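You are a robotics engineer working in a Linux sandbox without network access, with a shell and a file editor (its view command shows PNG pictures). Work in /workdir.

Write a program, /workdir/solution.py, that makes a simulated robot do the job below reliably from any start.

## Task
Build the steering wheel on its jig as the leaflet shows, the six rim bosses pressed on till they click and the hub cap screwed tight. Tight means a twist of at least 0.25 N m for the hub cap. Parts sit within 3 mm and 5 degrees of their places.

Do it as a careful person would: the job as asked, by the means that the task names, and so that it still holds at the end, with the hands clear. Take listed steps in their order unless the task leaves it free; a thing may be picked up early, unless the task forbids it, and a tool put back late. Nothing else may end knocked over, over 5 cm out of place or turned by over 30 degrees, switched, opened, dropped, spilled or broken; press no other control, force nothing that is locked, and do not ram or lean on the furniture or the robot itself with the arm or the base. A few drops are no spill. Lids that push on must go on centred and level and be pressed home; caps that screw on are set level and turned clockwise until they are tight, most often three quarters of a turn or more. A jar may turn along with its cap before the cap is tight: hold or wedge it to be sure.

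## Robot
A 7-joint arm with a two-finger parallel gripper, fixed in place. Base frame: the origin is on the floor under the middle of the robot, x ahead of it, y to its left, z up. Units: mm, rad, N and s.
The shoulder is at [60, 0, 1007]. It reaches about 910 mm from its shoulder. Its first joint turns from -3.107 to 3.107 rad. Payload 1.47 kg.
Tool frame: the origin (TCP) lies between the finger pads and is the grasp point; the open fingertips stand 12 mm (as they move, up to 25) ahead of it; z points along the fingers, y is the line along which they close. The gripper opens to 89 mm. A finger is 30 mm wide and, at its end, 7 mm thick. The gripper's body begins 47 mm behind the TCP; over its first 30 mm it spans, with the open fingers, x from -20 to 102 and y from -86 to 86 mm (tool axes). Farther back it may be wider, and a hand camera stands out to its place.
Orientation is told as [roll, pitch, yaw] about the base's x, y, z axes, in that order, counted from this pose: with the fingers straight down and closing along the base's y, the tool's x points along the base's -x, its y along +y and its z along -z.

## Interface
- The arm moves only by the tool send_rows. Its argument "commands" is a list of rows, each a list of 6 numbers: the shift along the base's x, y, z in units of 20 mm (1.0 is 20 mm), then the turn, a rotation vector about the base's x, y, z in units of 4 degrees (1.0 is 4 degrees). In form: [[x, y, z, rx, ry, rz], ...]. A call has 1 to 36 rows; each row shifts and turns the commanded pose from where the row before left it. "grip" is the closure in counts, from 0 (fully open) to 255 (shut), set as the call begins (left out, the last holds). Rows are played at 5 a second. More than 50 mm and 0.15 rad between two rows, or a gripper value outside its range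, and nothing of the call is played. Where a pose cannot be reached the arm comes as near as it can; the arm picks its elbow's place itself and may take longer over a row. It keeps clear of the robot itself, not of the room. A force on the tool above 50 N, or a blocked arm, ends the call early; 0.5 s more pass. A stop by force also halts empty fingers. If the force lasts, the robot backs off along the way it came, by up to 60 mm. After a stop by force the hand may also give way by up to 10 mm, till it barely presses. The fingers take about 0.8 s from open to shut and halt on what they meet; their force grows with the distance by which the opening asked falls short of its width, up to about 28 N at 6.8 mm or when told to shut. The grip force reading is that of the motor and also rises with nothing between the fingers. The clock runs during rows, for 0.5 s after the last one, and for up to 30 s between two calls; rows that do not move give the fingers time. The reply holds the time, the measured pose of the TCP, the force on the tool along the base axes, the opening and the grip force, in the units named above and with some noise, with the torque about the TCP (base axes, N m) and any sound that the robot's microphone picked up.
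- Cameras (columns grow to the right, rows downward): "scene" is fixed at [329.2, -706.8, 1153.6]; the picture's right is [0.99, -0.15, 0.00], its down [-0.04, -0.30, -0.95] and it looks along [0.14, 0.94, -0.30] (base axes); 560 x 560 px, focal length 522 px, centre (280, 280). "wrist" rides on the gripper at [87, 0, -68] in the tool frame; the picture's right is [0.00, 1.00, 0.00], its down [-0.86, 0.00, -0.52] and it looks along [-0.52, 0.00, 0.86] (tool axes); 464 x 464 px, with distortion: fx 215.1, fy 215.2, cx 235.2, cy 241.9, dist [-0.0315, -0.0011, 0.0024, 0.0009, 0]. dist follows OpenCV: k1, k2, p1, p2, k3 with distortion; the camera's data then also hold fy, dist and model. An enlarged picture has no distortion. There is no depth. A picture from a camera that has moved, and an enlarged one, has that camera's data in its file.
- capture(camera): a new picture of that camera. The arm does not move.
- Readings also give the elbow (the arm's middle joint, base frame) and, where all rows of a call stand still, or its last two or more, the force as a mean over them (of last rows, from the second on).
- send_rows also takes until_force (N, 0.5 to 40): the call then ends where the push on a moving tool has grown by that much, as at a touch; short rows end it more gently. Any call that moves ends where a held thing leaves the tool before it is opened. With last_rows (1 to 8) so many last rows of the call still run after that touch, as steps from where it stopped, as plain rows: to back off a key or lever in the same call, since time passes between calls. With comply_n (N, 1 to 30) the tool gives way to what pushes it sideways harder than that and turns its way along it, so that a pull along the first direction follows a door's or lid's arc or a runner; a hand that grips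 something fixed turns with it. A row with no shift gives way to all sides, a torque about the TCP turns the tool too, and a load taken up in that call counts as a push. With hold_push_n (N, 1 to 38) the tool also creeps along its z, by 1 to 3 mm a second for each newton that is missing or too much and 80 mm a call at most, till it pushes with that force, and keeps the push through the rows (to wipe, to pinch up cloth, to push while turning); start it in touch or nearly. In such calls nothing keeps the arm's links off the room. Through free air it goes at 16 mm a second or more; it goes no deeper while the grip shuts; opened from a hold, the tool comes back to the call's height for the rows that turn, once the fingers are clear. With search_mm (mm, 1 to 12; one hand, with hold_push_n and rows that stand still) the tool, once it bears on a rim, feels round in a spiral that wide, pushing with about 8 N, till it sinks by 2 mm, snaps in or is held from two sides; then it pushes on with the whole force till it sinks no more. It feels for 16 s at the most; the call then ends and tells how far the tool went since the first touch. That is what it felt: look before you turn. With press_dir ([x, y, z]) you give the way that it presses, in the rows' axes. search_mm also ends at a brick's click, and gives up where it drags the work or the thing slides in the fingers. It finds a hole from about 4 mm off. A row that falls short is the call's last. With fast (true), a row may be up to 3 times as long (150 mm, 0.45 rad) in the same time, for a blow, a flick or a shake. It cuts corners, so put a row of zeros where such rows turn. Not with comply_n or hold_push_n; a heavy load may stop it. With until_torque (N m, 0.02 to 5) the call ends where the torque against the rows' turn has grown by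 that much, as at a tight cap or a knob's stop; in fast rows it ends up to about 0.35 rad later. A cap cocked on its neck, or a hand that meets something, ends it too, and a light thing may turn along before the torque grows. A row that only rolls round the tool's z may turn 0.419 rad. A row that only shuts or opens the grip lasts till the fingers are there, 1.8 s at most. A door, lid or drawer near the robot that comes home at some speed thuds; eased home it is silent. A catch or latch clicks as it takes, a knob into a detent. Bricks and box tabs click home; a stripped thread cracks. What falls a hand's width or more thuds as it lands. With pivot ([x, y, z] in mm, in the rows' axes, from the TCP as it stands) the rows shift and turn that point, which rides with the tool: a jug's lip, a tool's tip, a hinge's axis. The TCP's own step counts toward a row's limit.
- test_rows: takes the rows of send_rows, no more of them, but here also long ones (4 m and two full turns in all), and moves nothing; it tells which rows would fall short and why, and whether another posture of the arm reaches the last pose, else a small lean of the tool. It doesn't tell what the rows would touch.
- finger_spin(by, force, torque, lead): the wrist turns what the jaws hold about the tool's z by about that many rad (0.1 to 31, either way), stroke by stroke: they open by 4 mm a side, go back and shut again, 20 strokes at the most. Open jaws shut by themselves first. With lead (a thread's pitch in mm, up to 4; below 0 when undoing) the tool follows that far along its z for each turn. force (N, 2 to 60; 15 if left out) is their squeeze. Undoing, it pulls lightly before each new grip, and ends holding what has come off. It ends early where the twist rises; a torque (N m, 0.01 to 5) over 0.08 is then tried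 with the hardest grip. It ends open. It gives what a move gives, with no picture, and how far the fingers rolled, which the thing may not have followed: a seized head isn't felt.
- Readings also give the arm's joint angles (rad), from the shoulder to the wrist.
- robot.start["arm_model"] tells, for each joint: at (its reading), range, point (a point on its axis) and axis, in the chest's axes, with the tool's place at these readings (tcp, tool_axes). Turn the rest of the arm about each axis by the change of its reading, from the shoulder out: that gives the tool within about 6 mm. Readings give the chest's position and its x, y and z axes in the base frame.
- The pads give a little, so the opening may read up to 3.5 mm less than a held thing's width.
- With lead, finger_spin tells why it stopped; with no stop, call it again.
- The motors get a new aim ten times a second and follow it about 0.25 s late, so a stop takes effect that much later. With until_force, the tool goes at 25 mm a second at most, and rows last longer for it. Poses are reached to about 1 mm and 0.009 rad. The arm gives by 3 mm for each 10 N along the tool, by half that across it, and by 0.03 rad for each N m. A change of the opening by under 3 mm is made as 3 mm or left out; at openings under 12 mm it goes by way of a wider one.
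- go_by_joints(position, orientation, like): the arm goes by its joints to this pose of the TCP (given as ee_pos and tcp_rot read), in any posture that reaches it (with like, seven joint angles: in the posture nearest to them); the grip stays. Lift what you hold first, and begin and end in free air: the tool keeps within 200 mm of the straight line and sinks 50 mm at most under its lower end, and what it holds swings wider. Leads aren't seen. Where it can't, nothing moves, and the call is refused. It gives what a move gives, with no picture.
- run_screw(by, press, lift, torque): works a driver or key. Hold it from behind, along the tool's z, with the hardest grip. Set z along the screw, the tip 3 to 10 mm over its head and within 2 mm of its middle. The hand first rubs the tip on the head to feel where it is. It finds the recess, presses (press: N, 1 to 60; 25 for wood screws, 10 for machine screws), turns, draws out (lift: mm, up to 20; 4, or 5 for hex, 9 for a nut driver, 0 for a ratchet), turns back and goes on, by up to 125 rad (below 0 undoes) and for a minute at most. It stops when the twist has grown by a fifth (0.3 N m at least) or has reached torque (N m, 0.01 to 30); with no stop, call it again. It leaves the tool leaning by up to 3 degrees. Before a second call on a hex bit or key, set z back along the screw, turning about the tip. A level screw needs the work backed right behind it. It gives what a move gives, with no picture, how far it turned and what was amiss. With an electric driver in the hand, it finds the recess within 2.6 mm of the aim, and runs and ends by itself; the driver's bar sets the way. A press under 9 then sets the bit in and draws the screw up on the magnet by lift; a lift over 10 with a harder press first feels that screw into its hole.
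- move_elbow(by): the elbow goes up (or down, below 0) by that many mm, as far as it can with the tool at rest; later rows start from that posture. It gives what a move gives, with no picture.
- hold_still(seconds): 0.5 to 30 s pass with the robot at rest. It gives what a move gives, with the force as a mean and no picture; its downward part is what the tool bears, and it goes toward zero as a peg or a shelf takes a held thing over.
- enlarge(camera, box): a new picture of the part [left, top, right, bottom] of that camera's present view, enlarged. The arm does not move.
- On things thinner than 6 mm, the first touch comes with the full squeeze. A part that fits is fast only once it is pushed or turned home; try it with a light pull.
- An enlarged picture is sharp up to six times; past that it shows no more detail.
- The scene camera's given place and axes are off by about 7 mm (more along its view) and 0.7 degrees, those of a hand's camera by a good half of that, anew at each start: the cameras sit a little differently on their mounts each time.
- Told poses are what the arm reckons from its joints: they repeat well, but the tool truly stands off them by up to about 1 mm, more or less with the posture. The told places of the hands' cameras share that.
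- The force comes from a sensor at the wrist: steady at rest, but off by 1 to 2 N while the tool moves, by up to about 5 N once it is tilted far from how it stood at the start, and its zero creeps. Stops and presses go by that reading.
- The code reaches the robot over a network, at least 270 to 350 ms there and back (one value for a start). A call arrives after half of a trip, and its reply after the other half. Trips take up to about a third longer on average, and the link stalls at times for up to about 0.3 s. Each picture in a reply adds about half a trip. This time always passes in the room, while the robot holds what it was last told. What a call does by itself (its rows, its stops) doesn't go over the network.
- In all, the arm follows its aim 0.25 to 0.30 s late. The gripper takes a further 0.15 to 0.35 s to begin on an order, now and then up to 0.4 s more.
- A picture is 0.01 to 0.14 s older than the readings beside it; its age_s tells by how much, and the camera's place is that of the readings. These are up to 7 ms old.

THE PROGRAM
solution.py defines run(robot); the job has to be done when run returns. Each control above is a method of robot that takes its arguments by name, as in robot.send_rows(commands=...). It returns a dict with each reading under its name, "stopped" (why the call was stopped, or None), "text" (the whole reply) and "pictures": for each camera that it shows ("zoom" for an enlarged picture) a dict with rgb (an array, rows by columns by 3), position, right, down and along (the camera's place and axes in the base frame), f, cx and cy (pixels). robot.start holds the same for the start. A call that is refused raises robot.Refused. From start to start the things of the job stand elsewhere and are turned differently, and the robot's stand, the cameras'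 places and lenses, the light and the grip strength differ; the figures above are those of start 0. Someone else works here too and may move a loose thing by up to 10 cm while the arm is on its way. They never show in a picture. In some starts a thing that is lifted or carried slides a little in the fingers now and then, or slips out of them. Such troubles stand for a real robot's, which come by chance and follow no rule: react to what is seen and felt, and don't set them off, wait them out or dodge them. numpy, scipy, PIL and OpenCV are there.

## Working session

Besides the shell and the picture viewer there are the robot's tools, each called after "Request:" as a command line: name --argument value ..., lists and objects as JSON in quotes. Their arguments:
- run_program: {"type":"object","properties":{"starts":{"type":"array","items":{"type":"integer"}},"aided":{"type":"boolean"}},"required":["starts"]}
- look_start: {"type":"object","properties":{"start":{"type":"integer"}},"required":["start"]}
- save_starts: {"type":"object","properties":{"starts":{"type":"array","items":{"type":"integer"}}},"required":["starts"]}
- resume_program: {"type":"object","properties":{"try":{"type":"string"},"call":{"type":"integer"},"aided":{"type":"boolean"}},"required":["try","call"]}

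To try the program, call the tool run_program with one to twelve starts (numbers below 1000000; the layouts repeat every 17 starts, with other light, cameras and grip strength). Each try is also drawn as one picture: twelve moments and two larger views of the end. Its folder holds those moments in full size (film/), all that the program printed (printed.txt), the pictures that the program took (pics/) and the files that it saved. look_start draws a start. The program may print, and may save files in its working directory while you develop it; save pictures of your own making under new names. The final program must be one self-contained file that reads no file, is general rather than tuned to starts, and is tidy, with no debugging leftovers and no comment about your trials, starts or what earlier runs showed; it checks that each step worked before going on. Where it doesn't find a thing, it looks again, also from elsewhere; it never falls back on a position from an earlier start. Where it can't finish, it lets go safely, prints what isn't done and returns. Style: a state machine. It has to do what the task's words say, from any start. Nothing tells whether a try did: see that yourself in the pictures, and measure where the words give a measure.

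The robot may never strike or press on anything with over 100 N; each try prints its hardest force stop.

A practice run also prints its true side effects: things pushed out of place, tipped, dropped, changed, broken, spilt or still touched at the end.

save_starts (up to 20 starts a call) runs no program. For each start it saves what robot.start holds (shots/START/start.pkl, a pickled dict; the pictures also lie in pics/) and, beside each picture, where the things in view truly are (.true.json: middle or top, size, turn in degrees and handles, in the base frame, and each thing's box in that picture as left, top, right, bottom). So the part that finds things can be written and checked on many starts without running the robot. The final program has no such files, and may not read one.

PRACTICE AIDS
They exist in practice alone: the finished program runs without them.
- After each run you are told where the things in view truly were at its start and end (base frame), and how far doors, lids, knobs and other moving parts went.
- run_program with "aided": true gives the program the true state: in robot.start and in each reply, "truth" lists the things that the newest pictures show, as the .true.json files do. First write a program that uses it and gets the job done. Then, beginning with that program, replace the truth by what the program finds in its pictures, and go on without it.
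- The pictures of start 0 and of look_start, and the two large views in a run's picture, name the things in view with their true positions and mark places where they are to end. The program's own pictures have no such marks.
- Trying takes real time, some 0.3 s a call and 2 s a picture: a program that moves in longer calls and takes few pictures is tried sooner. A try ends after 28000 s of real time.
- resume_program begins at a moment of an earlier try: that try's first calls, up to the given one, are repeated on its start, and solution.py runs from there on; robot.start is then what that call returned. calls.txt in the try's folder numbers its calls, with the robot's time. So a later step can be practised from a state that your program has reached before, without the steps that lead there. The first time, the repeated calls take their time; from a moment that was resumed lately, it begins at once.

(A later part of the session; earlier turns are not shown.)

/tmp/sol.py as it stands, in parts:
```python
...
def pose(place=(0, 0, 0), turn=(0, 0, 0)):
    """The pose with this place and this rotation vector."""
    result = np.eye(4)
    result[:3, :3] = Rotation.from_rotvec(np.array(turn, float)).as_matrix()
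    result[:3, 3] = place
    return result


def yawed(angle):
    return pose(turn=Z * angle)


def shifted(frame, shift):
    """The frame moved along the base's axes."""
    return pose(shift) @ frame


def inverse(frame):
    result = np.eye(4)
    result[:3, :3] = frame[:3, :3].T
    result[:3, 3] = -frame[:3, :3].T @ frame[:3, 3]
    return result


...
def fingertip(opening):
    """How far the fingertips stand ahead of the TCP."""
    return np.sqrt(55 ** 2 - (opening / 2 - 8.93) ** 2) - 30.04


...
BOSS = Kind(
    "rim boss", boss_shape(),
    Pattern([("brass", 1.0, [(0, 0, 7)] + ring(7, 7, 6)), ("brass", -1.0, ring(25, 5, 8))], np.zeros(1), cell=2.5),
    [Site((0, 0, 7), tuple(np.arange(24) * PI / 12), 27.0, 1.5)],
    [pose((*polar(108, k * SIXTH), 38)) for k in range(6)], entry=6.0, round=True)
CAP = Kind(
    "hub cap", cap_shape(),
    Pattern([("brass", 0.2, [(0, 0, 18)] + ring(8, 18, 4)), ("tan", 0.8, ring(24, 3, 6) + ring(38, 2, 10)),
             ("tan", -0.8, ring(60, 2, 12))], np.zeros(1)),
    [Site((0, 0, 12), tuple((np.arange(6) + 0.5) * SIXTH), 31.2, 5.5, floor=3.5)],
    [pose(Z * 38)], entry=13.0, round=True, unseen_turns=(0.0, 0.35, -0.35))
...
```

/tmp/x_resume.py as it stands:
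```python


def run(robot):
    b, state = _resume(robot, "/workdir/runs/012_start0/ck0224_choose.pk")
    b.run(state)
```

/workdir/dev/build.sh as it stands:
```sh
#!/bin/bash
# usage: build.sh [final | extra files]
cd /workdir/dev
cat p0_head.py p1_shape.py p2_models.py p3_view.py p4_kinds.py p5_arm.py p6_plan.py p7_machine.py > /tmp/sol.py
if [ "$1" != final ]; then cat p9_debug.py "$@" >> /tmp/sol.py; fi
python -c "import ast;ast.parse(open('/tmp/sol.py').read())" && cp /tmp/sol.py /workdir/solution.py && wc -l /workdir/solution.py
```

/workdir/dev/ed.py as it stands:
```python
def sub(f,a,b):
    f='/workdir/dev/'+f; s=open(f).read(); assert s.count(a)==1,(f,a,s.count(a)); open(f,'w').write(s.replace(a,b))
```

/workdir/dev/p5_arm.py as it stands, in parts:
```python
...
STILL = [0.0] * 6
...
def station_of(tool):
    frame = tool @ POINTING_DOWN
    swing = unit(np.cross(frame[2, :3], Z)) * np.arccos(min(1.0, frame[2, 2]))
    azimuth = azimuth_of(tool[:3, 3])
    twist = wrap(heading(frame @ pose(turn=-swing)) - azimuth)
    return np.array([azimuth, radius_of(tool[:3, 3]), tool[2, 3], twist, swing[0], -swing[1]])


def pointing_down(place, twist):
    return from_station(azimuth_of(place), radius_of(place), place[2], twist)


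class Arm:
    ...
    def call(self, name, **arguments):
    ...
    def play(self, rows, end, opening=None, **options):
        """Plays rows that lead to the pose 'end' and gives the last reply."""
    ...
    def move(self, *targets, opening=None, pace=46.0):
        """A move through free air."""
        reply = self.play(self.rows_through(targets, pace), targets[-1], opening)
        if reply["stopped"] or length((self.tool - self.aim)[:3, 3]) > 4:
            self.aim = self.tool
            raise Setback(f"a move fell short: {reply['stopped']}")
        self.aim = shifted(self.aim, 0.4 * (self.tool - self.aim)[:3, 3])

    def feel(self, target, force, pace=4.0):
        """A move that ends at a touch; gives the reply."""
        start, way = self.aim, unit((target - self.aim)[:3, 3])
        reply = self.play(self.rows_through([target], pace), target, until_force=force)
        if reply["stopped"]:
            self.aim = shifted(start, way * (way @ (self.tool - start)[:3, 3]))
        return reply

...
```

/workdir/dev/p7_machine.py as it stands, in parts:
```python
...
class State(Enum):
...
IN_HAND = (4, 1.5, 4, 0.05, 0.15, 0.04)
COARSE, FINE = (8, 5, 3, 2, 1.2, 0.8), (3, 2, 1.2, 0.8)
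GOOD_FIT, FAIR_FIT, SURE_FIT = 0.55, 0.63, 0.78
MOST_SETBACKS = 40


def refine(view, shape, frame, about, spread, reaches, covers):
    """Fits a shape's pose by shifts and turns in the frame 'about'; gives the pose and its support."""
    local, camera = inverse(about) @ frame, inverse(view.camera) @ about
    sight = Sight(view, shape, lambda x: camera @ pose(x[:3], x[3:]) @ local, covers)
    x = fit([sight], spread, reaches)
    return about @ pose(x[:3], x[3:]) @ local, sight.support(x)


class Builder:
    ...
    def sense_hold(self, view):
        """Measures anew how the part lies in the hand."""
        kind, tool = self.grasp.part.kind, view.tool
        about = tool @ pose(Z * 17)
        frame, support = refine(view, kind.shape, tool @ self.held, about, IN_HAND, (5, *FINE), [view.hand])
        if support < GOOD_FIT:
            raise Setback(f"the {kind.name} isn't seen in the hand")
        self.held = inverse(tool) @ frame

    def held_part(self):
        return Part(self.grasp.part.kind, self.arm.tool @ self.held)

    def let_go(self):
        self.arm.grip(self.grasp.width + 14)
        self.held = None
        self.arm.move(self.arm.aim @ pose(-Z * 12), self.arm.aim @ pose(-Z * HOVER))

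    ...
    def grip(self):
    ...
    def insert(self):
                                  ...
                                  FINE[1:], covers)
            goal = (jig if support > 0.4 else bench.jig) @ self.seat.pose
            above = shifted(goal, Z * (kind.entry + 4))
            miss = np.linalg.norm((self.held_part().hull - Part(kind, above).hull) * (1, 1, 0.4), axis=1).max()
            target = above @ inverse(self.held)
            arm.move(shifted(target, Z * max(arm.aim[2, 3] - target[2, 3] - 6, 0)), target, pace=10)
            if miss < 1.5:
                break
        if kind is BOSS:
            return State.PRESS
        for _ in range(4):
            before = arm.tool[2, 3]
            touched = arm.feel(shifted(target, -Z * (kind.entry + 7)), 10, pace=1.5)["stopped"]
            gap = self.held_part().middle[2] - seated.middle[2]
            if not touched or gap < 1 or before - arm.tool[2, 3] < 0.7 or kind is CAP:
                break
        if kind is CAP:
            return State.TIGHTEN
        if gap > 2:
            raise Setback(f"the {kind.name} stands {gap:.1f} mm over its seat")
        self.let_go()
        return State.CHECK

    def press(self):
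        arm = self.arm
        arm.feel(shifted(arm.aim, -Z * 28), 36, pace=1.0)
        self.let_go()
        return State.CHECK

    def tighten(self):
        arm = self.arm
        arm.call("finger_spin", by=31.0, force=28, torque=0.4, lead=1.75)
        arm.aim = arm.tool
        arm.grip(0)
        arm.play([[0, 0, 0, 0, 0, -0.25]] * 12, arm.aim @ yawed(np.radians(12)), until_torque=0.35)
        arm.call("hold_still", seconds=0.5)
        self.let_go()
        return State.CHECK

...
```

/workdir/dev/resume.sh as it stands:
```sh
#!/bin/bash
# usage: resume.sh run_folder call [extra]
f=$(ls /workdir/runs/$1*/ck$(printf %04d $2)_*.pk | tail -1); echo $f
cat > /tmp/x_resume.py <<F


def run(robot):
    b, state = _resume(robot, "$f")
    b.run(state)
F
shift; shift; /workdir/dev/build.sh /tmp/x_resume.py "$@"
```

View /tmp/m.png

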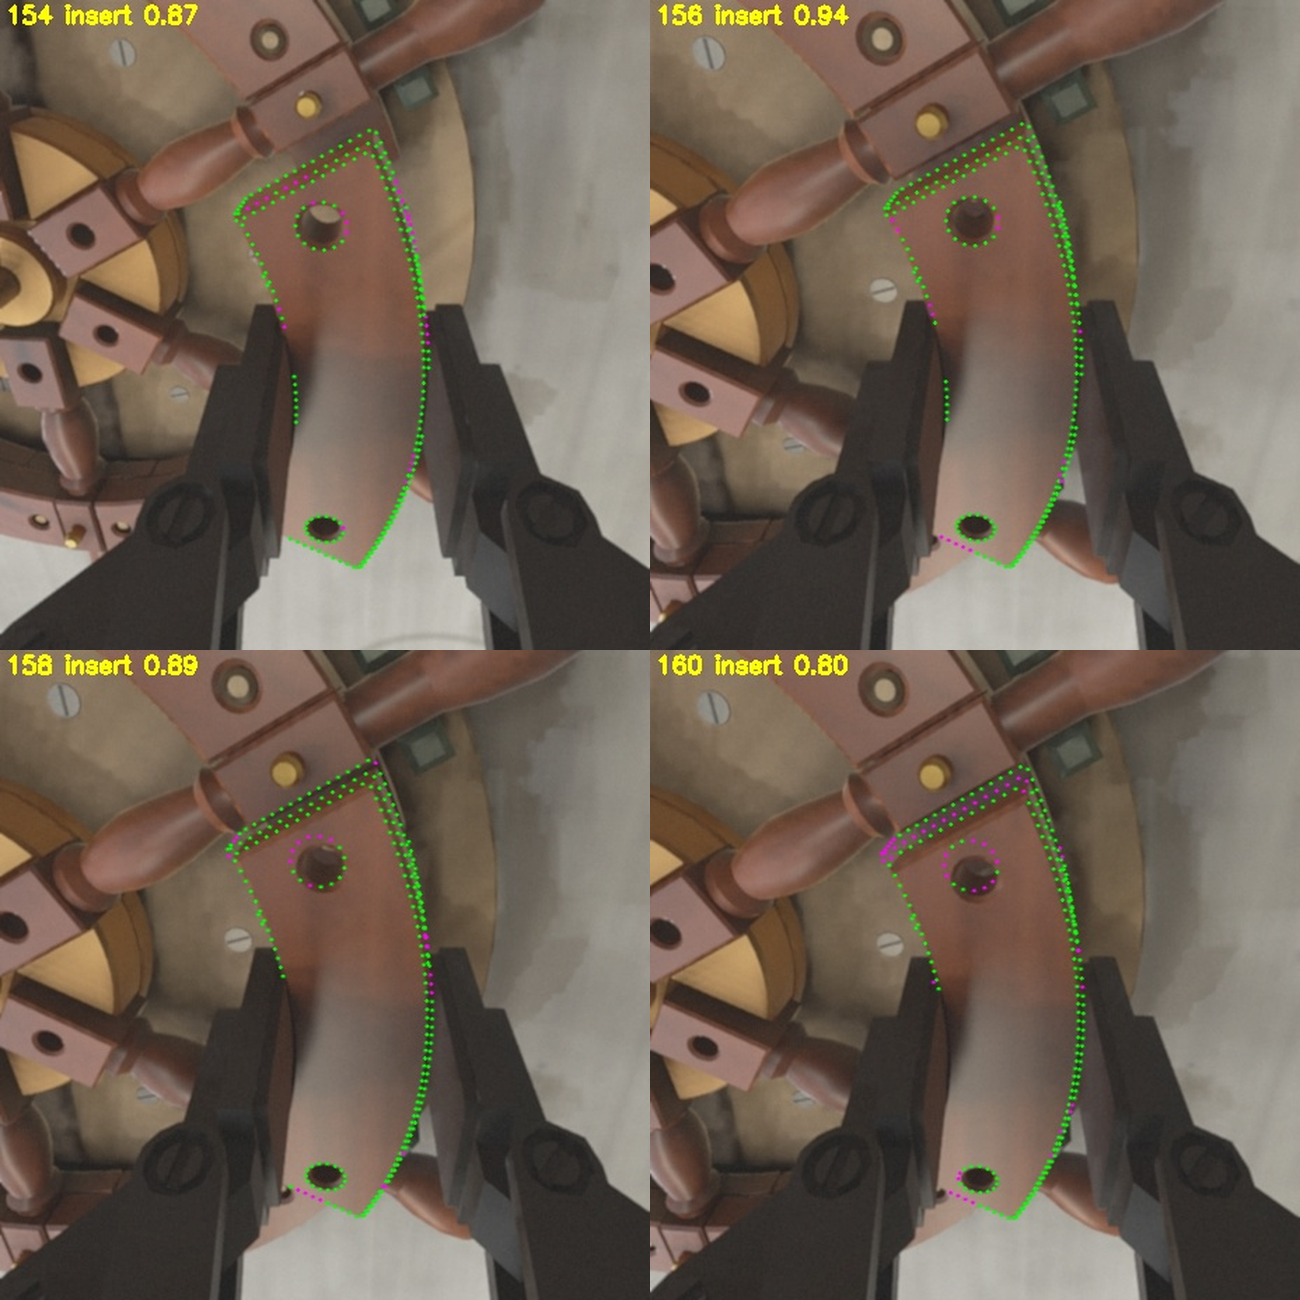

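```bash
cd /workdir/dev; python - <<'E'
from ed import sub
sub('p7_machine.py','''        frame, support = refine(view, kind.shape, tool @ self.held, about, IN_HAND, (5, *FINE), [view.hand])
        if support < GOOD_FIT:
''','''        tries = [(np.eye(4), FINE[2:]), (np.eye(4), FINE)] + [(slide, FINE) for slide in SLIDES]
        frame, support = None, 0.0
        for count, (slide, reaches) in enumerate(tries):
            start = about @ slide @ inverse(about) @ tool @ self.held
            other, other_support = refine(view, kind.shape, start, about, IN_HAND, reaches, [view.hand])
            if other_support > support + 0.02:
                frame, support = other, other_support
            if count and support > SURE_FIT:
                break
        if support < GOOD_FIT:
''')
sub('p7_machine.py','MOST_SETBACKS = 40\n','''SLIDES = [pose((x, 0, z), Y * turn) for turn in (0, 0.12, -0.12) for x, z in ((0, 0), (0, 4), (4, 0), (-4, 0))][1:]
MOST_SETBACKS = 40
''')
E
ls ../runs/013_start0/*.pk | tail -5; cat ../runs/013_start0/calls.txt | tail -14;  ./resume.sh 013 268
```

```text
../runs/013_start0/ck0260_choose.pk
../runs/013_start0/ck0262_grip.pk
../runs/013_start0/ck0266_carry.pk
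../runs/013_start0/ck0268_insert.pk
../runs/013_start0/ck0278_recover.pk
265 461.6 s send_rows
266 463.3 s send_rows
267 463.7 s enlarge
268 469.4 s send_rows
269 469.8 s enlarge
270 471.9 s send_rows
271 472.3 s enlarge
272 473.9 s send_rows
273 474.3 s enlarge
274 476.0 s send_rows
275 476.3 s enlarge
276 478.0 s send_rows
277 480.3 s send_rows
278 482.4 s send_rows
/workdir/runs/013_start0/ck0268_insert.pk
1496 /workdir/solution.py
```

Request:
resume_program --try "013_start0" --call 268

```text
start 0: the program ran to its end; ended at 805 s after 150 calls; force stops 0; side effects: none; picture: runs/014_start0/film.png
truly, at the start (base frame, mm): wheel spoke middle [128.0, 434.0, 753.0], turned 108.0 degrees; wheel spoke middle [29.0, 527.0, 753.0], turned -134.0 degrees; wheel spoke middle [-30.0, 705.0, 753.0], turned -33.0 degrees; wheel spoke middle [232.0, 601.0, 753.0], turned -131.0 degrees; wheel spoke middle [174.0, 643.0, 753.0], turned -135.0 degrees; wheel spoke middle [76.0, 789.0, 753.0], turned -178.0 degrees; rim segment middle [582.0, -10.0, 750.0], turned -41.0 degrees; rim segment middle [549.0, 286.0, 750.0], turned 6.0 degrees; rim segment middle [497.0, 58.0, 750.0], turned 87.0 degrees; rim segment middle [574.0, 169.0, 750.0], turned 140.0 degrees; rim segment middle [773.0, 235.0, 750.0], turned -114.0 degrees; rim segment middle [719.0, -83.0, 750.0], turned 135.0 degrees; rim boss middle [596.0, 93.0, 746.0], turned 96.0 degrees; rim boss middle [391.0, 97.0, 746.0], turned 121.0 degrees; rim boss middle [723.0, 115.0, 746.0], turned 141.0 degrees; rim boss middle [634.0, 247.0, 746.0], turned 88.0 degrees
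truly, at the end (base frame, mm): wheel spoke middle [372.0, 439.0, 771.0], turned 75.0 degrees; wheel spoke middle [439.0, 372.0, 771.0], turned 15.0 degrees; wheel spoke middle [414.0, 279.0, 771.0], turned -45.0 degrees; wheel spoke middle [322.0, 255.0, 771.0], turned -105.0 degrees; wheel spoke middle [255.0, 322.0, 771.0], turned -165.0 degrees; wheel spoke middle [279.0, 414.0, 771.0], turned 135.0 degrees; rim segment middle [374.0, 247.0, 768.0], turned -75.0 degrees; rim segment middle [447.0, 320.0, 768.0], turned -15.0 degrees; rim segment middle [247.0, 374.0, 768.0], turned 165.0 degrees; rim segment middle [320.0, 446.0, 768.0], turned 105.0 degrees; rim segment middle [420.0, 420.0, 768.0], turned 45.0 degrees; rim segment middle [274.0, 274.0, 768.0], turned -135.0 degrees; rim boss middle [271.0, 423.0, 785.0], turned 144.0 degrees; rim boss middle [424.0, 270.0, 785.0], turned 138.0 degrees; rim boss middle [375.0, 452.0, 785.0], turned -162.0 degrees; rim boss middle [319.0, 243.0, 785.0], turned 118.0 degrees
    0.03 -0.07] r[ 0.02  0.02 -0.13] at[348.44 346.66 794.95]
   fit249 cap sup 0.81 n274 d[-0.35 -0.02 -0.36] r[-0.11  0.62 -0.01] at[348.27 346.52 795.22]
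   fit250 wheel sup 0.69 n685 d[ 0.12  0.27 -0.  ] r[-0.    0.   -0.06] at[346.69 346.45 739.87]
   #405 t717 send_ 2 {} p[348.7 346.9 825.8] F[ 0.5 -0.4 -4.1] Mz-0.01 op31.2 q7 -0.002 
      err [ 0.54 -0.12  0.12] [-0.04  0.21  0.05]
   fit251 cap sup 0.83 n276 d[-0.02 -0.    0.01] r[ 0.    0.   -0.01] at[348.41 346.54 794.94]
   fit252 cap sup 0.81 n274 d[-0.35 -0.04 -0.3 ] r[-0.1   0.59  0.1 ] at[348.27 346.42 795.23]
   fit253 wheel sup 0.68 n686 d[ 0.13  0.19 -0.  ] r[-0.    0.   -0.04] at[346.7  346.36 739.87]
   #407 t719 send_ 2 {} p[347.5 347.1 826. ] F[ 0.1 -0.7 -4.2] Mz-0.02 op31.2 q7 0.002 
      err [-0.2   0.04  0.23] [-0.03  0.21  0.05]
   fit254 cap sup 0.84 n276 d[-0.    0.   -0.01] r[-0.02 -0.02 -0.  ] at[347.38 346.74 795.06]
   fit255 cap sup 0.83 n275 d[-0.33 -0.02 -0.31] r[-0.08  0.57  0.07] at[347.24 346.61 795.35]
   fit256 wheel sup 0.69 n686 d[ 0.07  0.22 -0.  ] r[-0.    0.   -0.03] at[346.64 346.39 739.87]
   #409 t721 send_ 2 {} p[347.6 347.  826. ] F[ 0.3 -0.7 -4.3] Mz-0.02 op31.2 q7 0.002 
      err [-0.11 -0.03  0.24] [-0.07  0.21  0.04]
   #410 t724 send_ 14 {'until_force': 10} p[346.7 346.8 815.5] F[-2.5  0.1 -4.2] Mz0.03 op31.2 q7 -0.01 stopped in row 11: TOUCH
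== tighten real 595 
   #411 t793 finge 0 {'by': 31.0, 'force': 28, 'torque': 0.4, 'lead': 1.75} p[345.9 346.5 811.1] F[ 0.  -0.2 -1.4] Mz0.0 op48.0 q7 3.06 fingers rolled: 18.85 | strokes: 7
   #412 t795 send_ 1 {'grip': 254} p[345.9 346.5 811.1] F[ 0.1 -0.2 -1.4] Mz-0.01 op31.2 q7 3.06 
   #413 t798 send_ 12 {'until_torque': 0.35} p[346.1 346.5 811.2] F[-0.1 -0.1 -0.8] Mz-0.05 op31.2 q7 3.058 
   #414 t800 hold_ 0 {'seconds': 0.5} p[346.1 346.5 811.2] F[ 0.2 -0.6 -1. ] Mz-0.03 op31.2 q7 3.056 
   #415 t801 send_ 1 {'grip': 126} p[346.1 346.5 811.2] F[ 0.7 -0.2 -1.4] Mz-0.01 op44.8 q7 3.056 
   #416 t803 send_ 3 {} p[344.1 346.8 880.5] F[ 0.5 -0.3 -1.6] Mz0.0 op44.8 q7 3.058 
      err [-0.24  0.21 -0.35] [0.05 0.13 0.2 ]
== check real 696 
   #417 t805 send_ 1 {'grip': 1} p[344.1 346.8 880.9] F[ 0.9 -0.5 -1.8] Mz-0.01 op88.3 q7 3.06 
   fit257 cap sup 0.87 n421 d[-0.14 -0.51  2.25] r[ 0.1  -0.02 -1.4 ] at[346.44 345.69 780.12]
== choose real 698 
== inspect real 698 
INSPECT: there is no free way for the hand
== recover real 698 
== give_up real 698 
spoke: done
rim segment: done
rim boss: done
hub cap: done
```

```bash
cd /workdir/runs/014_start0; grep -E "^==|36|isn't|click|sound" printed.txt | grep -E "== (look|press|check)|until_force': 36|isn't|click|sound" | cut -c1-250; grep -A3 "== check" printed.txt | grep fit; grep -E "fit.* boss" printed.txt | head -30
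```

```text
== check real 127 
== look real 129 rim boss at [631.43 326.55 745.87] r658 fetch False lean 0 twist 0.00 open 43 site [ 0.  -0.   1.5]
== press real 153 
   #290 t511 send_ 29 {'until_force': 36} p[243.5 319.6 802.5] F[-0.1  0.3  0.3] Mz-0.01 op25.6 q7 -0.007 stopped in row 27: TOUCH
== check real 193 
== look real 195 rim boss at [734.96  27.7  745.87] r676 fetch False lean 0 twist 0.00 open 43 site [ 0.  -0.   1.5]
== press real 228 
   #311 t551 send_ 29 {'until_force': 36} p[453.9 377.5 802.2] F[-8.9 -7.  27.5] Mz0.03 op25.6 q7 -0.258 
== check real 274 
== look real 276 rim boss at [635.74 248.46 745.87] r627 fetch False lean 0 twist 0.00 open 43 site [ 0.  -0.   1.5]
== press real 304 
   #330 t584 send_ 29 {'until_force': 36} p[321.4 245.  802.5] F[-1.2 -0.9  0.1] Mz0.0 op25.6 q7 -0.017 stopped in row 25: TOUCH
== check real 345 
== look real 348 rim boss at [599.37  93.26 745.87] r547 fetch False lean 0 twist -0.00 open 43 site [-0.   0.   1.5]
== press real 379 
   #351 t621 send_ 29 {'until_force': 36} p[271.4 424.4 802.7] F[-0.3 -0.4  0. ] Mz0.0 op26.7 q7 -0.066 stopped in row 29: TOUCH
== check real 411 
== look real 413 rim boss at [726.07 117.32 745.87] r676 fetch False lean 0 twist 0.00 open 43 site [ 0.  -0.   1.5]
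== press real 437 
   #370 t657 send_ 29 {'until_force': 36} p[376.  453.7 802. ] F[-7.4 -7.8 27.4] Mz-0.07 op26.5 q7 -0.258 
== check real 483 
== look real 485 rim boss at [392.03  95.46 745.87] r345 fetch False lean 0 twist -0.00 open 43 site [0.  0.  1.5]
== press real 513 
   #389 t692 send_ 29 {'until_force': 36} p[425.8 271.2 802.5] F[-1.8 -1.6  1.1] Mz0.0 op25.6 q7 -0.073 stopped in row 28: TOUCH
== check real 555 
== look real 557 hub cap at [341.74 559.39 752.72] r626 fetch False lean 0 twist -0.15 open 47 site [ 0.  -0.   5.5]
== check real 696 
   fit160 segment sup 0.78 n325 d[-0.09  0.77  2.58] r[1.33 0.9  0.08] at[346.43 347.08 759.87]
   fit170 boss sup 0.99 n145 d[0.85 0.97 1.59] r[ 0.43 -0.09  0.  ] at[243.39 318.2  779.46]
   fit186 boss sup 1.00 n145 d[1.06 0.5  1.44] r[ 0.34 -0.09 -0.  ] at[451.67 375.7  779.31]
   fit199 boss sup 0.99 n145 d[0.03 1.18 1.91] r[ 0.26 -0.19 -0.  ] at[319.7  242.79 779.78]
   fit215 boss sup 0.98 n145 d[1.64 1.21 1.47] r[ 0.79  0.   -0.  ] at[271.09 423.07 779.34]
   fit228 boss sup 0.98 n145 d[1.67 1.06 1.52] r[ 0.38 -0.07 -0.  ] at[375.16 451.87 779.39]
   fit241 boss sup 0.99 n145 d[ 0.09 -0.63  1.56] r[ 0.24  0.01 -0.  ] at[423.78 269.97 779.43]
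   fit257 cap sup 0.87 n421 d[-0.14 -0.51  2.25] r[ 0.1  -0.02 -1.4 ] at[346.44 345.69 780.12]
   fit161 boss sup 0.99 n145 d[-1.05 -1.46  0.  ] r[ 0.    0.   -0.01] at[630.39 325.09 739.87]
   fit162 boss sup 0.98 n93 d[-0.53 -0.73 -0.68] r[-0.11  0.28 -0.01] at[631.39 325.5  772.08]
   fit163 boss sup 0.98 n93 d[-0.52 -0.73 -0.68] r[-0.12  0.26 -0.01] at[631.4  325.5  772.09]
   fit164 boss sup 0.97 n93 d[-0.13 -0.02  0.07] r[ 0.13 -0.14 -0.  ] at[243.26 317.53 799.65]
   fit165 boss sup 0.97 n93 d[-0.13 -0.02  0.07] r[ 0.12 -0.14 -0.  ] at[243.26 317.53 799.66]
   fit167 boss sup 1.00 n93 d[ 0.3  -0.01 -0.27] r[-0.07  0.31  0.  ] at[243.65 318.72 788.74]
   fit168 boss sup 1.00 n93 d[ 0.3  -0.01 -0.26] r[-0.08  0.32  0.  ] at[243.65 318.72 788.74]
   fit170 boss sup 0.99 n145 d[0.85 0.97 1.59] r[ 0.43 -0.09  0.  ] at[243.39 318.2  779.46]
   fit171 boss sup 0.98 n145 d[-1.9  -1.33  0.  ] r[ 0. -0. -0.] at[733.06  26.38 739.87]
   fit172 boss sup 1.00 n93 d[-0.74 -0.31 -0.54] r[0.01 0.44 0.  ] at[733.56  26.6  771.44]
   fit173 boss sup 1.00 n93 d[-0.75 -0.31 -0.53] r[0.01 0.43 0.  ] at[733.56  26.59 771.43]
   fit174 boss sup 0.96 n93 d[ 0.14 -0.03 -0.25] r[ 0.15 -0.32  0.  ] at[451.71 375.06 800.67]
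   fit175 boss sup 0.96 n93 d[ 0.16 -0.04 -0.27] r[ 0.16 -0.31  0.  ] at[451.72 375.08 800.7 ]
   fit177 boss sup 0.96 n93 d[ 0.17 -0.01 -0.15] r[-0.04  0.4   0.  ] at[453.05 374.9  787.75]
   fit178 boss sup 0.96 n93 d[ 0.15 -0.   -0.12] r[-0.07  0.39  0.  ] at[453.04 374.88 787.73]
   fit180 boss sup 0.96 n93 d[ 0.09 -0.01 -0.1 ] r[-0.    0.06  0.  ] at[453.34 375.25 788.18]
   fit181 boss sup 0.96 n93 d[ 0.09 -0.01 -0.09] r[-0.01  0.06  0.  ] at[453.34 375.24 788.18]
   fit183 boss sup 0.96 n93 d[-0.07  0.01  0.1 ] r[-0.03 -0.17 -0.  ] at[452.18 375.12 787.92]
   fit184 boss sup 0.96 n93 d[-0.07  0.01  0.1 ] r[-0.03 -0.17 -0.  ] at[452.18 375.12 787.92]
   fit186 boss sup 1.00 n145 d[1.06 0.5  1.44] r[ 0.34 -0.09 -0.  ] at[451.67 375.7  779.31]
   fit187 boss sup 0.99 n145 d[-1.57 -1.55  0.  ] r[ 0. -0.  0.] at[634.17 246.9  739.87]
   fit188 boss sup 0.98 n93 d[-0.88 -0.75 -0.68] r[-0.05  0.45  0.01] at[634.1  247.2  773.15]
   fit189 boss sup 0.98 n93 d[-0.89 -0.75 -0.67] r[-0.05  0.44  0.01] at[634.1  247.2  773.15]
   fit190 boss sup 1.00 n93 d[-0.11  0.    0.04] r[-0.13 -0.19  0.  ] at[321.15 241.63 799.75]
   fit191 boss sup 1.00 n93 d[-0.12  0.01  0.04] r[-0.12 -0.19  0.  ] at[321.15 241.62 799.75]
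   fit193 boss sup 1.00 n93 d[ 0.22 -0.01 -0.14] r[-0.    0.34  0.  ] at[320.81 242.31 788.  ]
   fit194 boss sup 1.00 n93 d[ 0.22 -0.01 -0.14] r[-0.    0.35  0.  ] at[320.82 242.32 788.01]
   fit196 boss sup 0.99 n93 d[ 0.14 -0.02 -0.14] r[0.03 0.07 0.  ] at[321.13 243.55 788.07]
   fit197 boss sup 0.99 n93 d[ 0.13 -0.02 -0.13] r[0.03 0.06 0.  ] at[321.13 243.55 788.07]
   fit199 boss sup 0.99 n145 d[0.03 1.18 1.91] r[ 0.26 -0.19 -0.  ] at[319.7  242.79 779.78]
```

View /workdir/runs/014_start0/film.png

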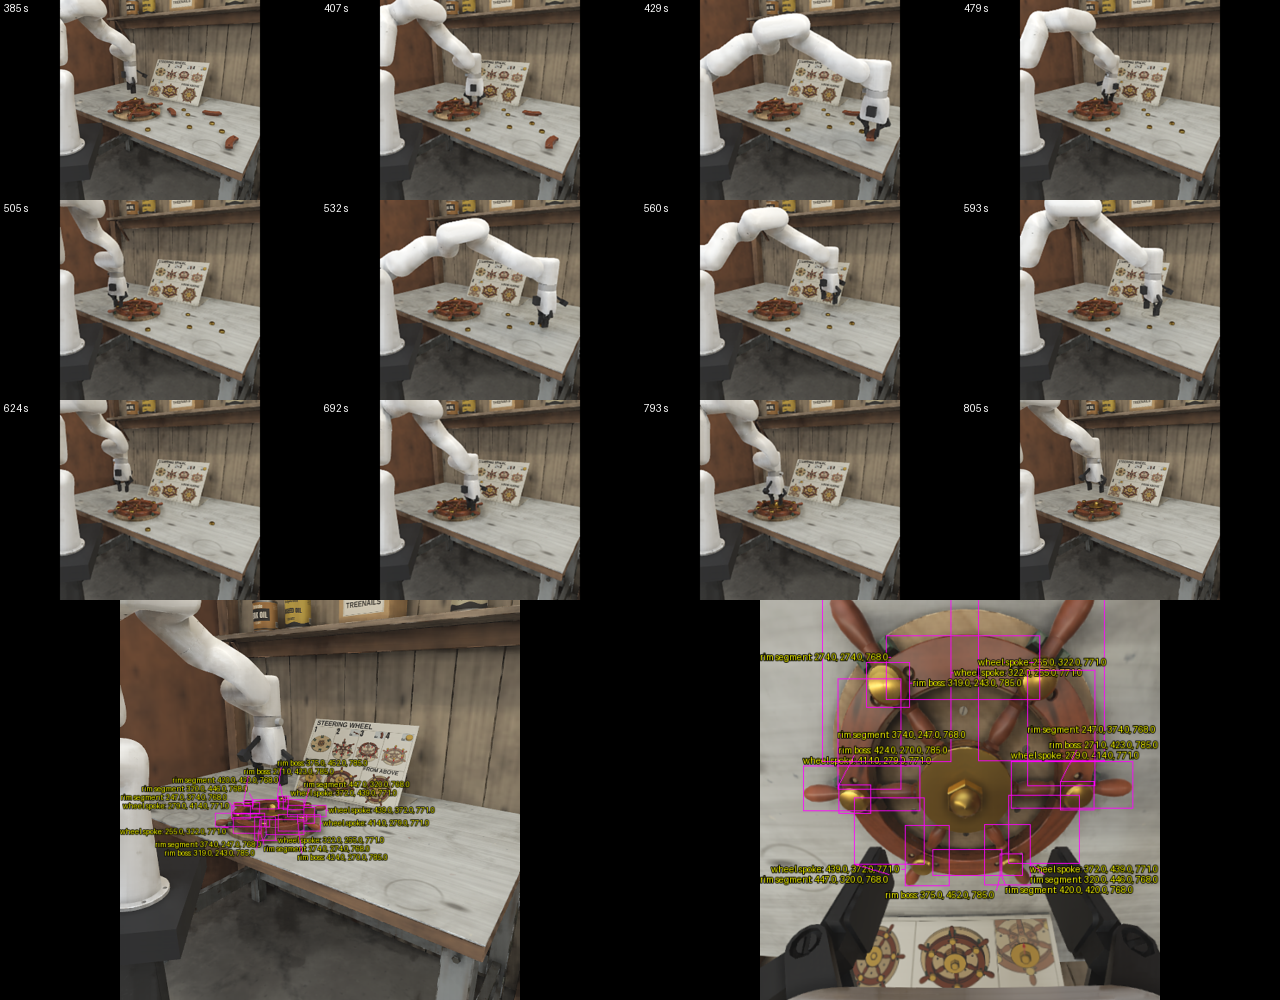

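```bash
cd /workdir/dev; grep -B8 -A6 "== press real 153" ../runs/014_start0/printed.txt | cut -c1-200; python - <<'E'
from ed import sub
sub('p7_machine.py','''        if kind is BOSS:
            return State.PRESS
''','')
sub('p7_machine.py','''        if kind is CAP:
            return State.TIGHTEN
        if gap > 2:''','''        print("gap", gap)
        if kind is CAP:
            return State.TIGHTEN
        if kind is BOSS:
            return State.PRESS
        if gap > 2:''')
sub('p7_machine.py','''        arm.feel(shifted(arm.aim, -Z * 28), 36, pace=1.0)
        self.let_go()
        return State.CHECK
''','''        top = self.held_part().pose @ pose(Z * 12)
        arm.grip(self.grasp.width + 14)
        self.held = None
        touch = pointing_down(top[:3, 3] + Z * fingertip(0), station_of(arm.aim)[3])
        arm.move(shifted(touch, Z * 8), pace=12)
        arm.grip(0)
        arm.feel(shifted(touch, -Z * 6), 4, pace=2)
        for _ in range(7):
            reply = arm.play([[0, 0, -0.1, 0, 0, 0], STILL, STILL], shifted(arm.aim, -Z * 2))
            if arm.force[2] > 36:
                break
        arm.move(shifted(touch, Z * 60))
        return State.CHECK
''')
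sub('p7_machine.py','''        arm.call("finger_spin", by=31.0, force=28, torque=0.4, lead=1.75)
        arm.aim = arm.tool
        arm.grip(0)
        arm.play([[0, 0, 0, 0, 0, -0.25]] * 12, arm.aim @ yawed(np.radians(12)), until_torque=0.35)
        arm.call("hold_still", seconds=0.5)
        self.let_go()
''','''        for _ in range(3):
            reply = arm.call("finger_spin", by=31.0, force=28, torque=0.4, lead=1.75)
            print(reply["stopped"], [key for key in reply if key not in ("text",)])
            if reply["stopped"] or "twist" in reply["text"] or "tight" in reply["text"]:
                break
        arm.aim = arm.tool
        self.let_go()
        arm.move(pointing_down(arm.aim[:3, 3], 0.0))
''')
E
ls ../runs/014_start0/*.pk | head -8;
```

```text
   fit166 wheel sup 0.55 n557 d[ 0.31  0.74 -0.  ] r[0.   0.   0.09] at[346.84 347.07 739.87]
   #287 t503 send_ 2 {} p[243.1 318.5 813.6] F[ 0.  -0.1 -1.9] Mz0.0 op26.5 q7 0.028 
      err [-0.22  0.18  0.13] [-0.23 -0.11 -0.2 ]
   fit167 boss sup 1.00 n93 d[ 0.3  -0.01 -0.27] r[-0.07  0.31  0.  ] at[243.65 318.72 788.74]
   fit168 boss sup 1.00 n93 d[ 0.3  -0.01 -0.26] r[-0.08  0.32  0.  ] at[243.65 318.72 788.74]
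   fit169 wheel sup 0.66 n409 d[ 0.03  0.71 -0.  ] r[ 0.    0.   -0.04] at[346.63 346.81 739.87]
   #289 t505 send_ 2 {} p[243.4 317.4 812.8] F[ 0.1  0.3 -1.7] Mz0.0 op26.5 q7 0.01 
      err [ 0.17 -0.34 -0.19] [ 0.16  0.18 -0.08]
== press real 153 
   #290 t511 send_ 29 {'until_force': 36} p[243.5 319.6 802.5] F[-0.1  0.3  0.3] Mz-0.01 op25.6 q7 -0.007 stopped in row 27: TOUCH
   #291 t513 send_ 1 {'grip': 138} p[243.4 318.2 801.6] F[ 0.5  0.1 -1.1] Mz-0.01 op41.2 q7 -0.005 
   #292 t514 send_ 3 {} p[243.4 318.4 872. ] F[-0.2 -0.1 -1.3] Mz-0.01 op41.2 q7 0.075 
      err [-0.24 -0.13 -0.3 ] [-0.23  0.07 -0.07]
== check real 193 
   #293 t516 send_ 1 {'grip': 1} p[243.4 318.5 871.9] F[ 0.   0.  -1.4] Mz-0.01 op88.8 q7 0.073 
../runs/014_start0/ck0268_insert.pk
../runs/014_start0/ck0275_check.pk
../runs/014_start0/ck0277_choose.pk
../runs/014_start0/ck0279_grip.pk
../runs/014_start0/ck0283_carry.pk
../runs/014_start0/ck0285_insert.pk
../runs/014_start0/ck0289_press.pk
../runs/014_start0/ck0292_check.pk
```

```bash
cd /workdir/dev; ./resume.sh 014 285
```

```text
/workdir/runs/014_start0/ck0285_insert.pk
1509 /workdir/solution.py
```

Request:
resume_program --try "014_start0" --call 285

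```text
start 0: the program ran to its end; ended at 931 s after 195 calls; force stops 0; side effects: none; picture: runs/015_start0/film.png
truly, at the start (base frame, mm): wheel spoke middle [128.0, 434.0, 753.0], turned 108.0 degrees; wheel spoke middle [29.0, 527.0, 753.0], turned -134.0 degrees; wheel spoke middle [-30.0, 705.0, 753.0], turned -33.0 degrees; wheel spoke middle [232.0, 601.0, 753.0], turned -131.0 degrees; wheel spoke middle [174.0, 643.0, 753.0], turned -135.0 degrees; wheel spoke middle [76.0, 789.0, 753.0], turned -178.0 degrees; rim segment middle [582.0, -10.0, 750.0], turned -41.0 degrees; rim segment middle [549.0, 286.0, 750.0], turned 6.0 degrees; rim segment middle [497.0, 58.0, 750.0], turned 87.0 degrees; rim segment middle [574.0, 169.0, 750.0], turned 140.0 degrees; rim segment middle [773.0, 235.0, 750.0], turned -114.0 degrees; rim segment middle [719.0, -83.0, 750.0], turned 135.0 degrees; rim boss middle [596.0, 93.0, 746.0], turned 96.0 degrees; rim boss middle [391.0, 97.0, 746.0], turned 121.0 degrees; rim boss middle [723.0, 115.0, 746.0], turned 141.0 degrees; rim boss middle [634.0, 247.0, 746.0], turned 88.0 degrees
truly, at the end (base frame, mm): wheel spoke middle [372.0, 439.0, 771.0], turned 75.0 degrees; wheel spoke middle [439.0, 372.0, 771.0], turned 15.0 degrees; wheel spoke middle [414.0, 279.0, 771.0], turned -45.0 degrees; wheel spoke middle [322.0, 255.0, 771.0], turned -105.0 degrees; wheel spoke middle [255.0, 322.0, 771.0], turned -165.0 degrees; wheel spoke middle [279.0, 414.0, 771.0], turned 135.0 degrees; rim segment middle [374.0, 247.0, 768.0], turned -75.0 degrees; rim segment middle [447.0, 320.0, 768.0], turned -15.0 degrees; rim segment middle [247.0, 374.0, 768.0], turned 166.0 degrees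; rim segment middle [320.0, 447.0, 768.0], turned 105.0 degrees; rim segment middle [420.0, 420.0, 768.0], turned 45.0 degrees; rim segment middle [274.0, 274.0, 768.0], turned -135.0 degrees; rim boss middle [270.0, 424.0, 785.0], turned 147.0 degrees; rim boss middle [423.0, 270.0, 784.0], turned 136.0 degrees; rim boss middle [375.0, 452.0, 785.0], turned -167.0 degrees; rim boss middle [319.0, 243.0, 784.0], turned 109.0 degrees
n731 d[ 0.03  0.16 -0.  ] r[-0.  0.  0.] at[346.6  346.34 739.87]
   #468 t797 send_ 2 {} p[347.8 347.3 825.7] F[ 0.5 -0.6 -4.6] Mz0.0 op31.2 q7 0.005 
      err [ 0.01  0.15 -0.04] [0.   0.22 0.18]
   fit248 cap sup 0.81 n275 d[ 0.01  0.02 -0.08] r[-0.03  0.04 -0.12] at[347.77 346.77 795.32]
   fit249 cap sup 0.81 n274 d[-0.31 -0.03 -0.38] r[-0.16  0.61  0.01] at[347.62 346.66 795.6 ]
   fit250 wheel sup 0.68 n692 d[0.09 0.22 0.  ] r[-0.    0.   -0.02] at[346.66 346.39 739.87]
   #470 t799 send_ 2 {} p[347.8 347.3 825.9] F[ 0.5 -0.6 -4.8] Mz0.0 op31.2 q7 0.014 
      err [-0.03  0.12  0.13] [-0.07  0.17 -0.14]
   #471 t802 send_ 14 {'until_force': 10} p[346.7 346.9 815.6] F[-2.3 -0.4 -3.5] Mz0.0 op31.2 q7 0.005 stopped in row 10: TOUCH
gap 6.926348883970832
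== tighten real 700 
   #472 t871 finge 0 {'by': 31.0, 'force': 28, 'torque': 0.4, 'lead': 1.75} p[345.3 345.4 810.4] F[ 0.7 -0.1 -1.4] Mz0.0 op48.0 q7 3.053 fingers rolled: 18.85 | strokes: 7
None ['stopped', 'clock', 'ee_pos', 'tcp_rot', 'wrist_force', 'mean force', 'moment', 'opening', 'finger_force', 'joint angles', 'elbow', 'chest position', 'chest axes', 'fingers rolled', 'strokes', 'pictures']
   #473 t921 finge 0 {'by': 31.0, 'force': 28, 'torque': 0.4, 'lead': 1.75} p[346.1 347.  809.1] F[ 0.4 -0.2 -1.9] Mz-0.01 op48.0 q7 -0.623 fingers rolled: 6.37 | strokes: 5 | stopped: the twist at the wrist rose to the torque asked for
the twist at the wrist rose to the torque asked for ['stopped', 'clock', 'ee_pos', 'tcp_rot', 'wrist_force', 'mean force', 'moment', 'opening', 'finger_force', 'joint angles', 'elbow', 'chest position', 'chest axes', 'fingers rolled', 'strokes', 'pictures']
   #474 t923 send_ 1 {'grip': 126} p[346.1 347.  809.1] F[ 0.3 -0.3 -1.7] Mz-0.01 op44.8 q7 -0.623 
   #475 t924 send_ 3 {} p[345.4 346.1 879.2] F[ 0.8 -0.4 -1.8] Mz-0.01 op44.8 q7 -0.707 
      err [-0.22 -0.32  0.06] [ 0.12 -0.11 -0.  ]
   #476 t926 send_ 6 {} p[345.9 346.2 879.5] F[ 0.5  0.  -2. ] Mz0.0 op44.8 q7 0.021 
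      err [ 0.17 -0.13  0.22] [ 0.02 -0.24  0.19]
== check real 878 
   #477 t928 send_ 1 {'grip': 1} p[345.7 346.1 879.4] F[ 0.4 -0.1 -2.1] Mz-0.01 op88.3 q7 0.021 
   fit251 cap sup 0.80 n391 d[-0.43 -0.05 -0.89] r[-0.39  0.39 -3.41] at[346.05 346.04 776.98]
== choose real 880 
== inspect real 880 
   #479 t931 send_ 5 {'grip': 1} p[314.6 308.  959.4] F[ 0.8  0.5 -1.6] Mz0.0 op88.3 q7 -0.185 
      err [-0.28 -0.07 -0.28] [-0.07 -0.08 -0.02]
spoke: done
rim segment: done
rim boss: done
hub cap: done
```

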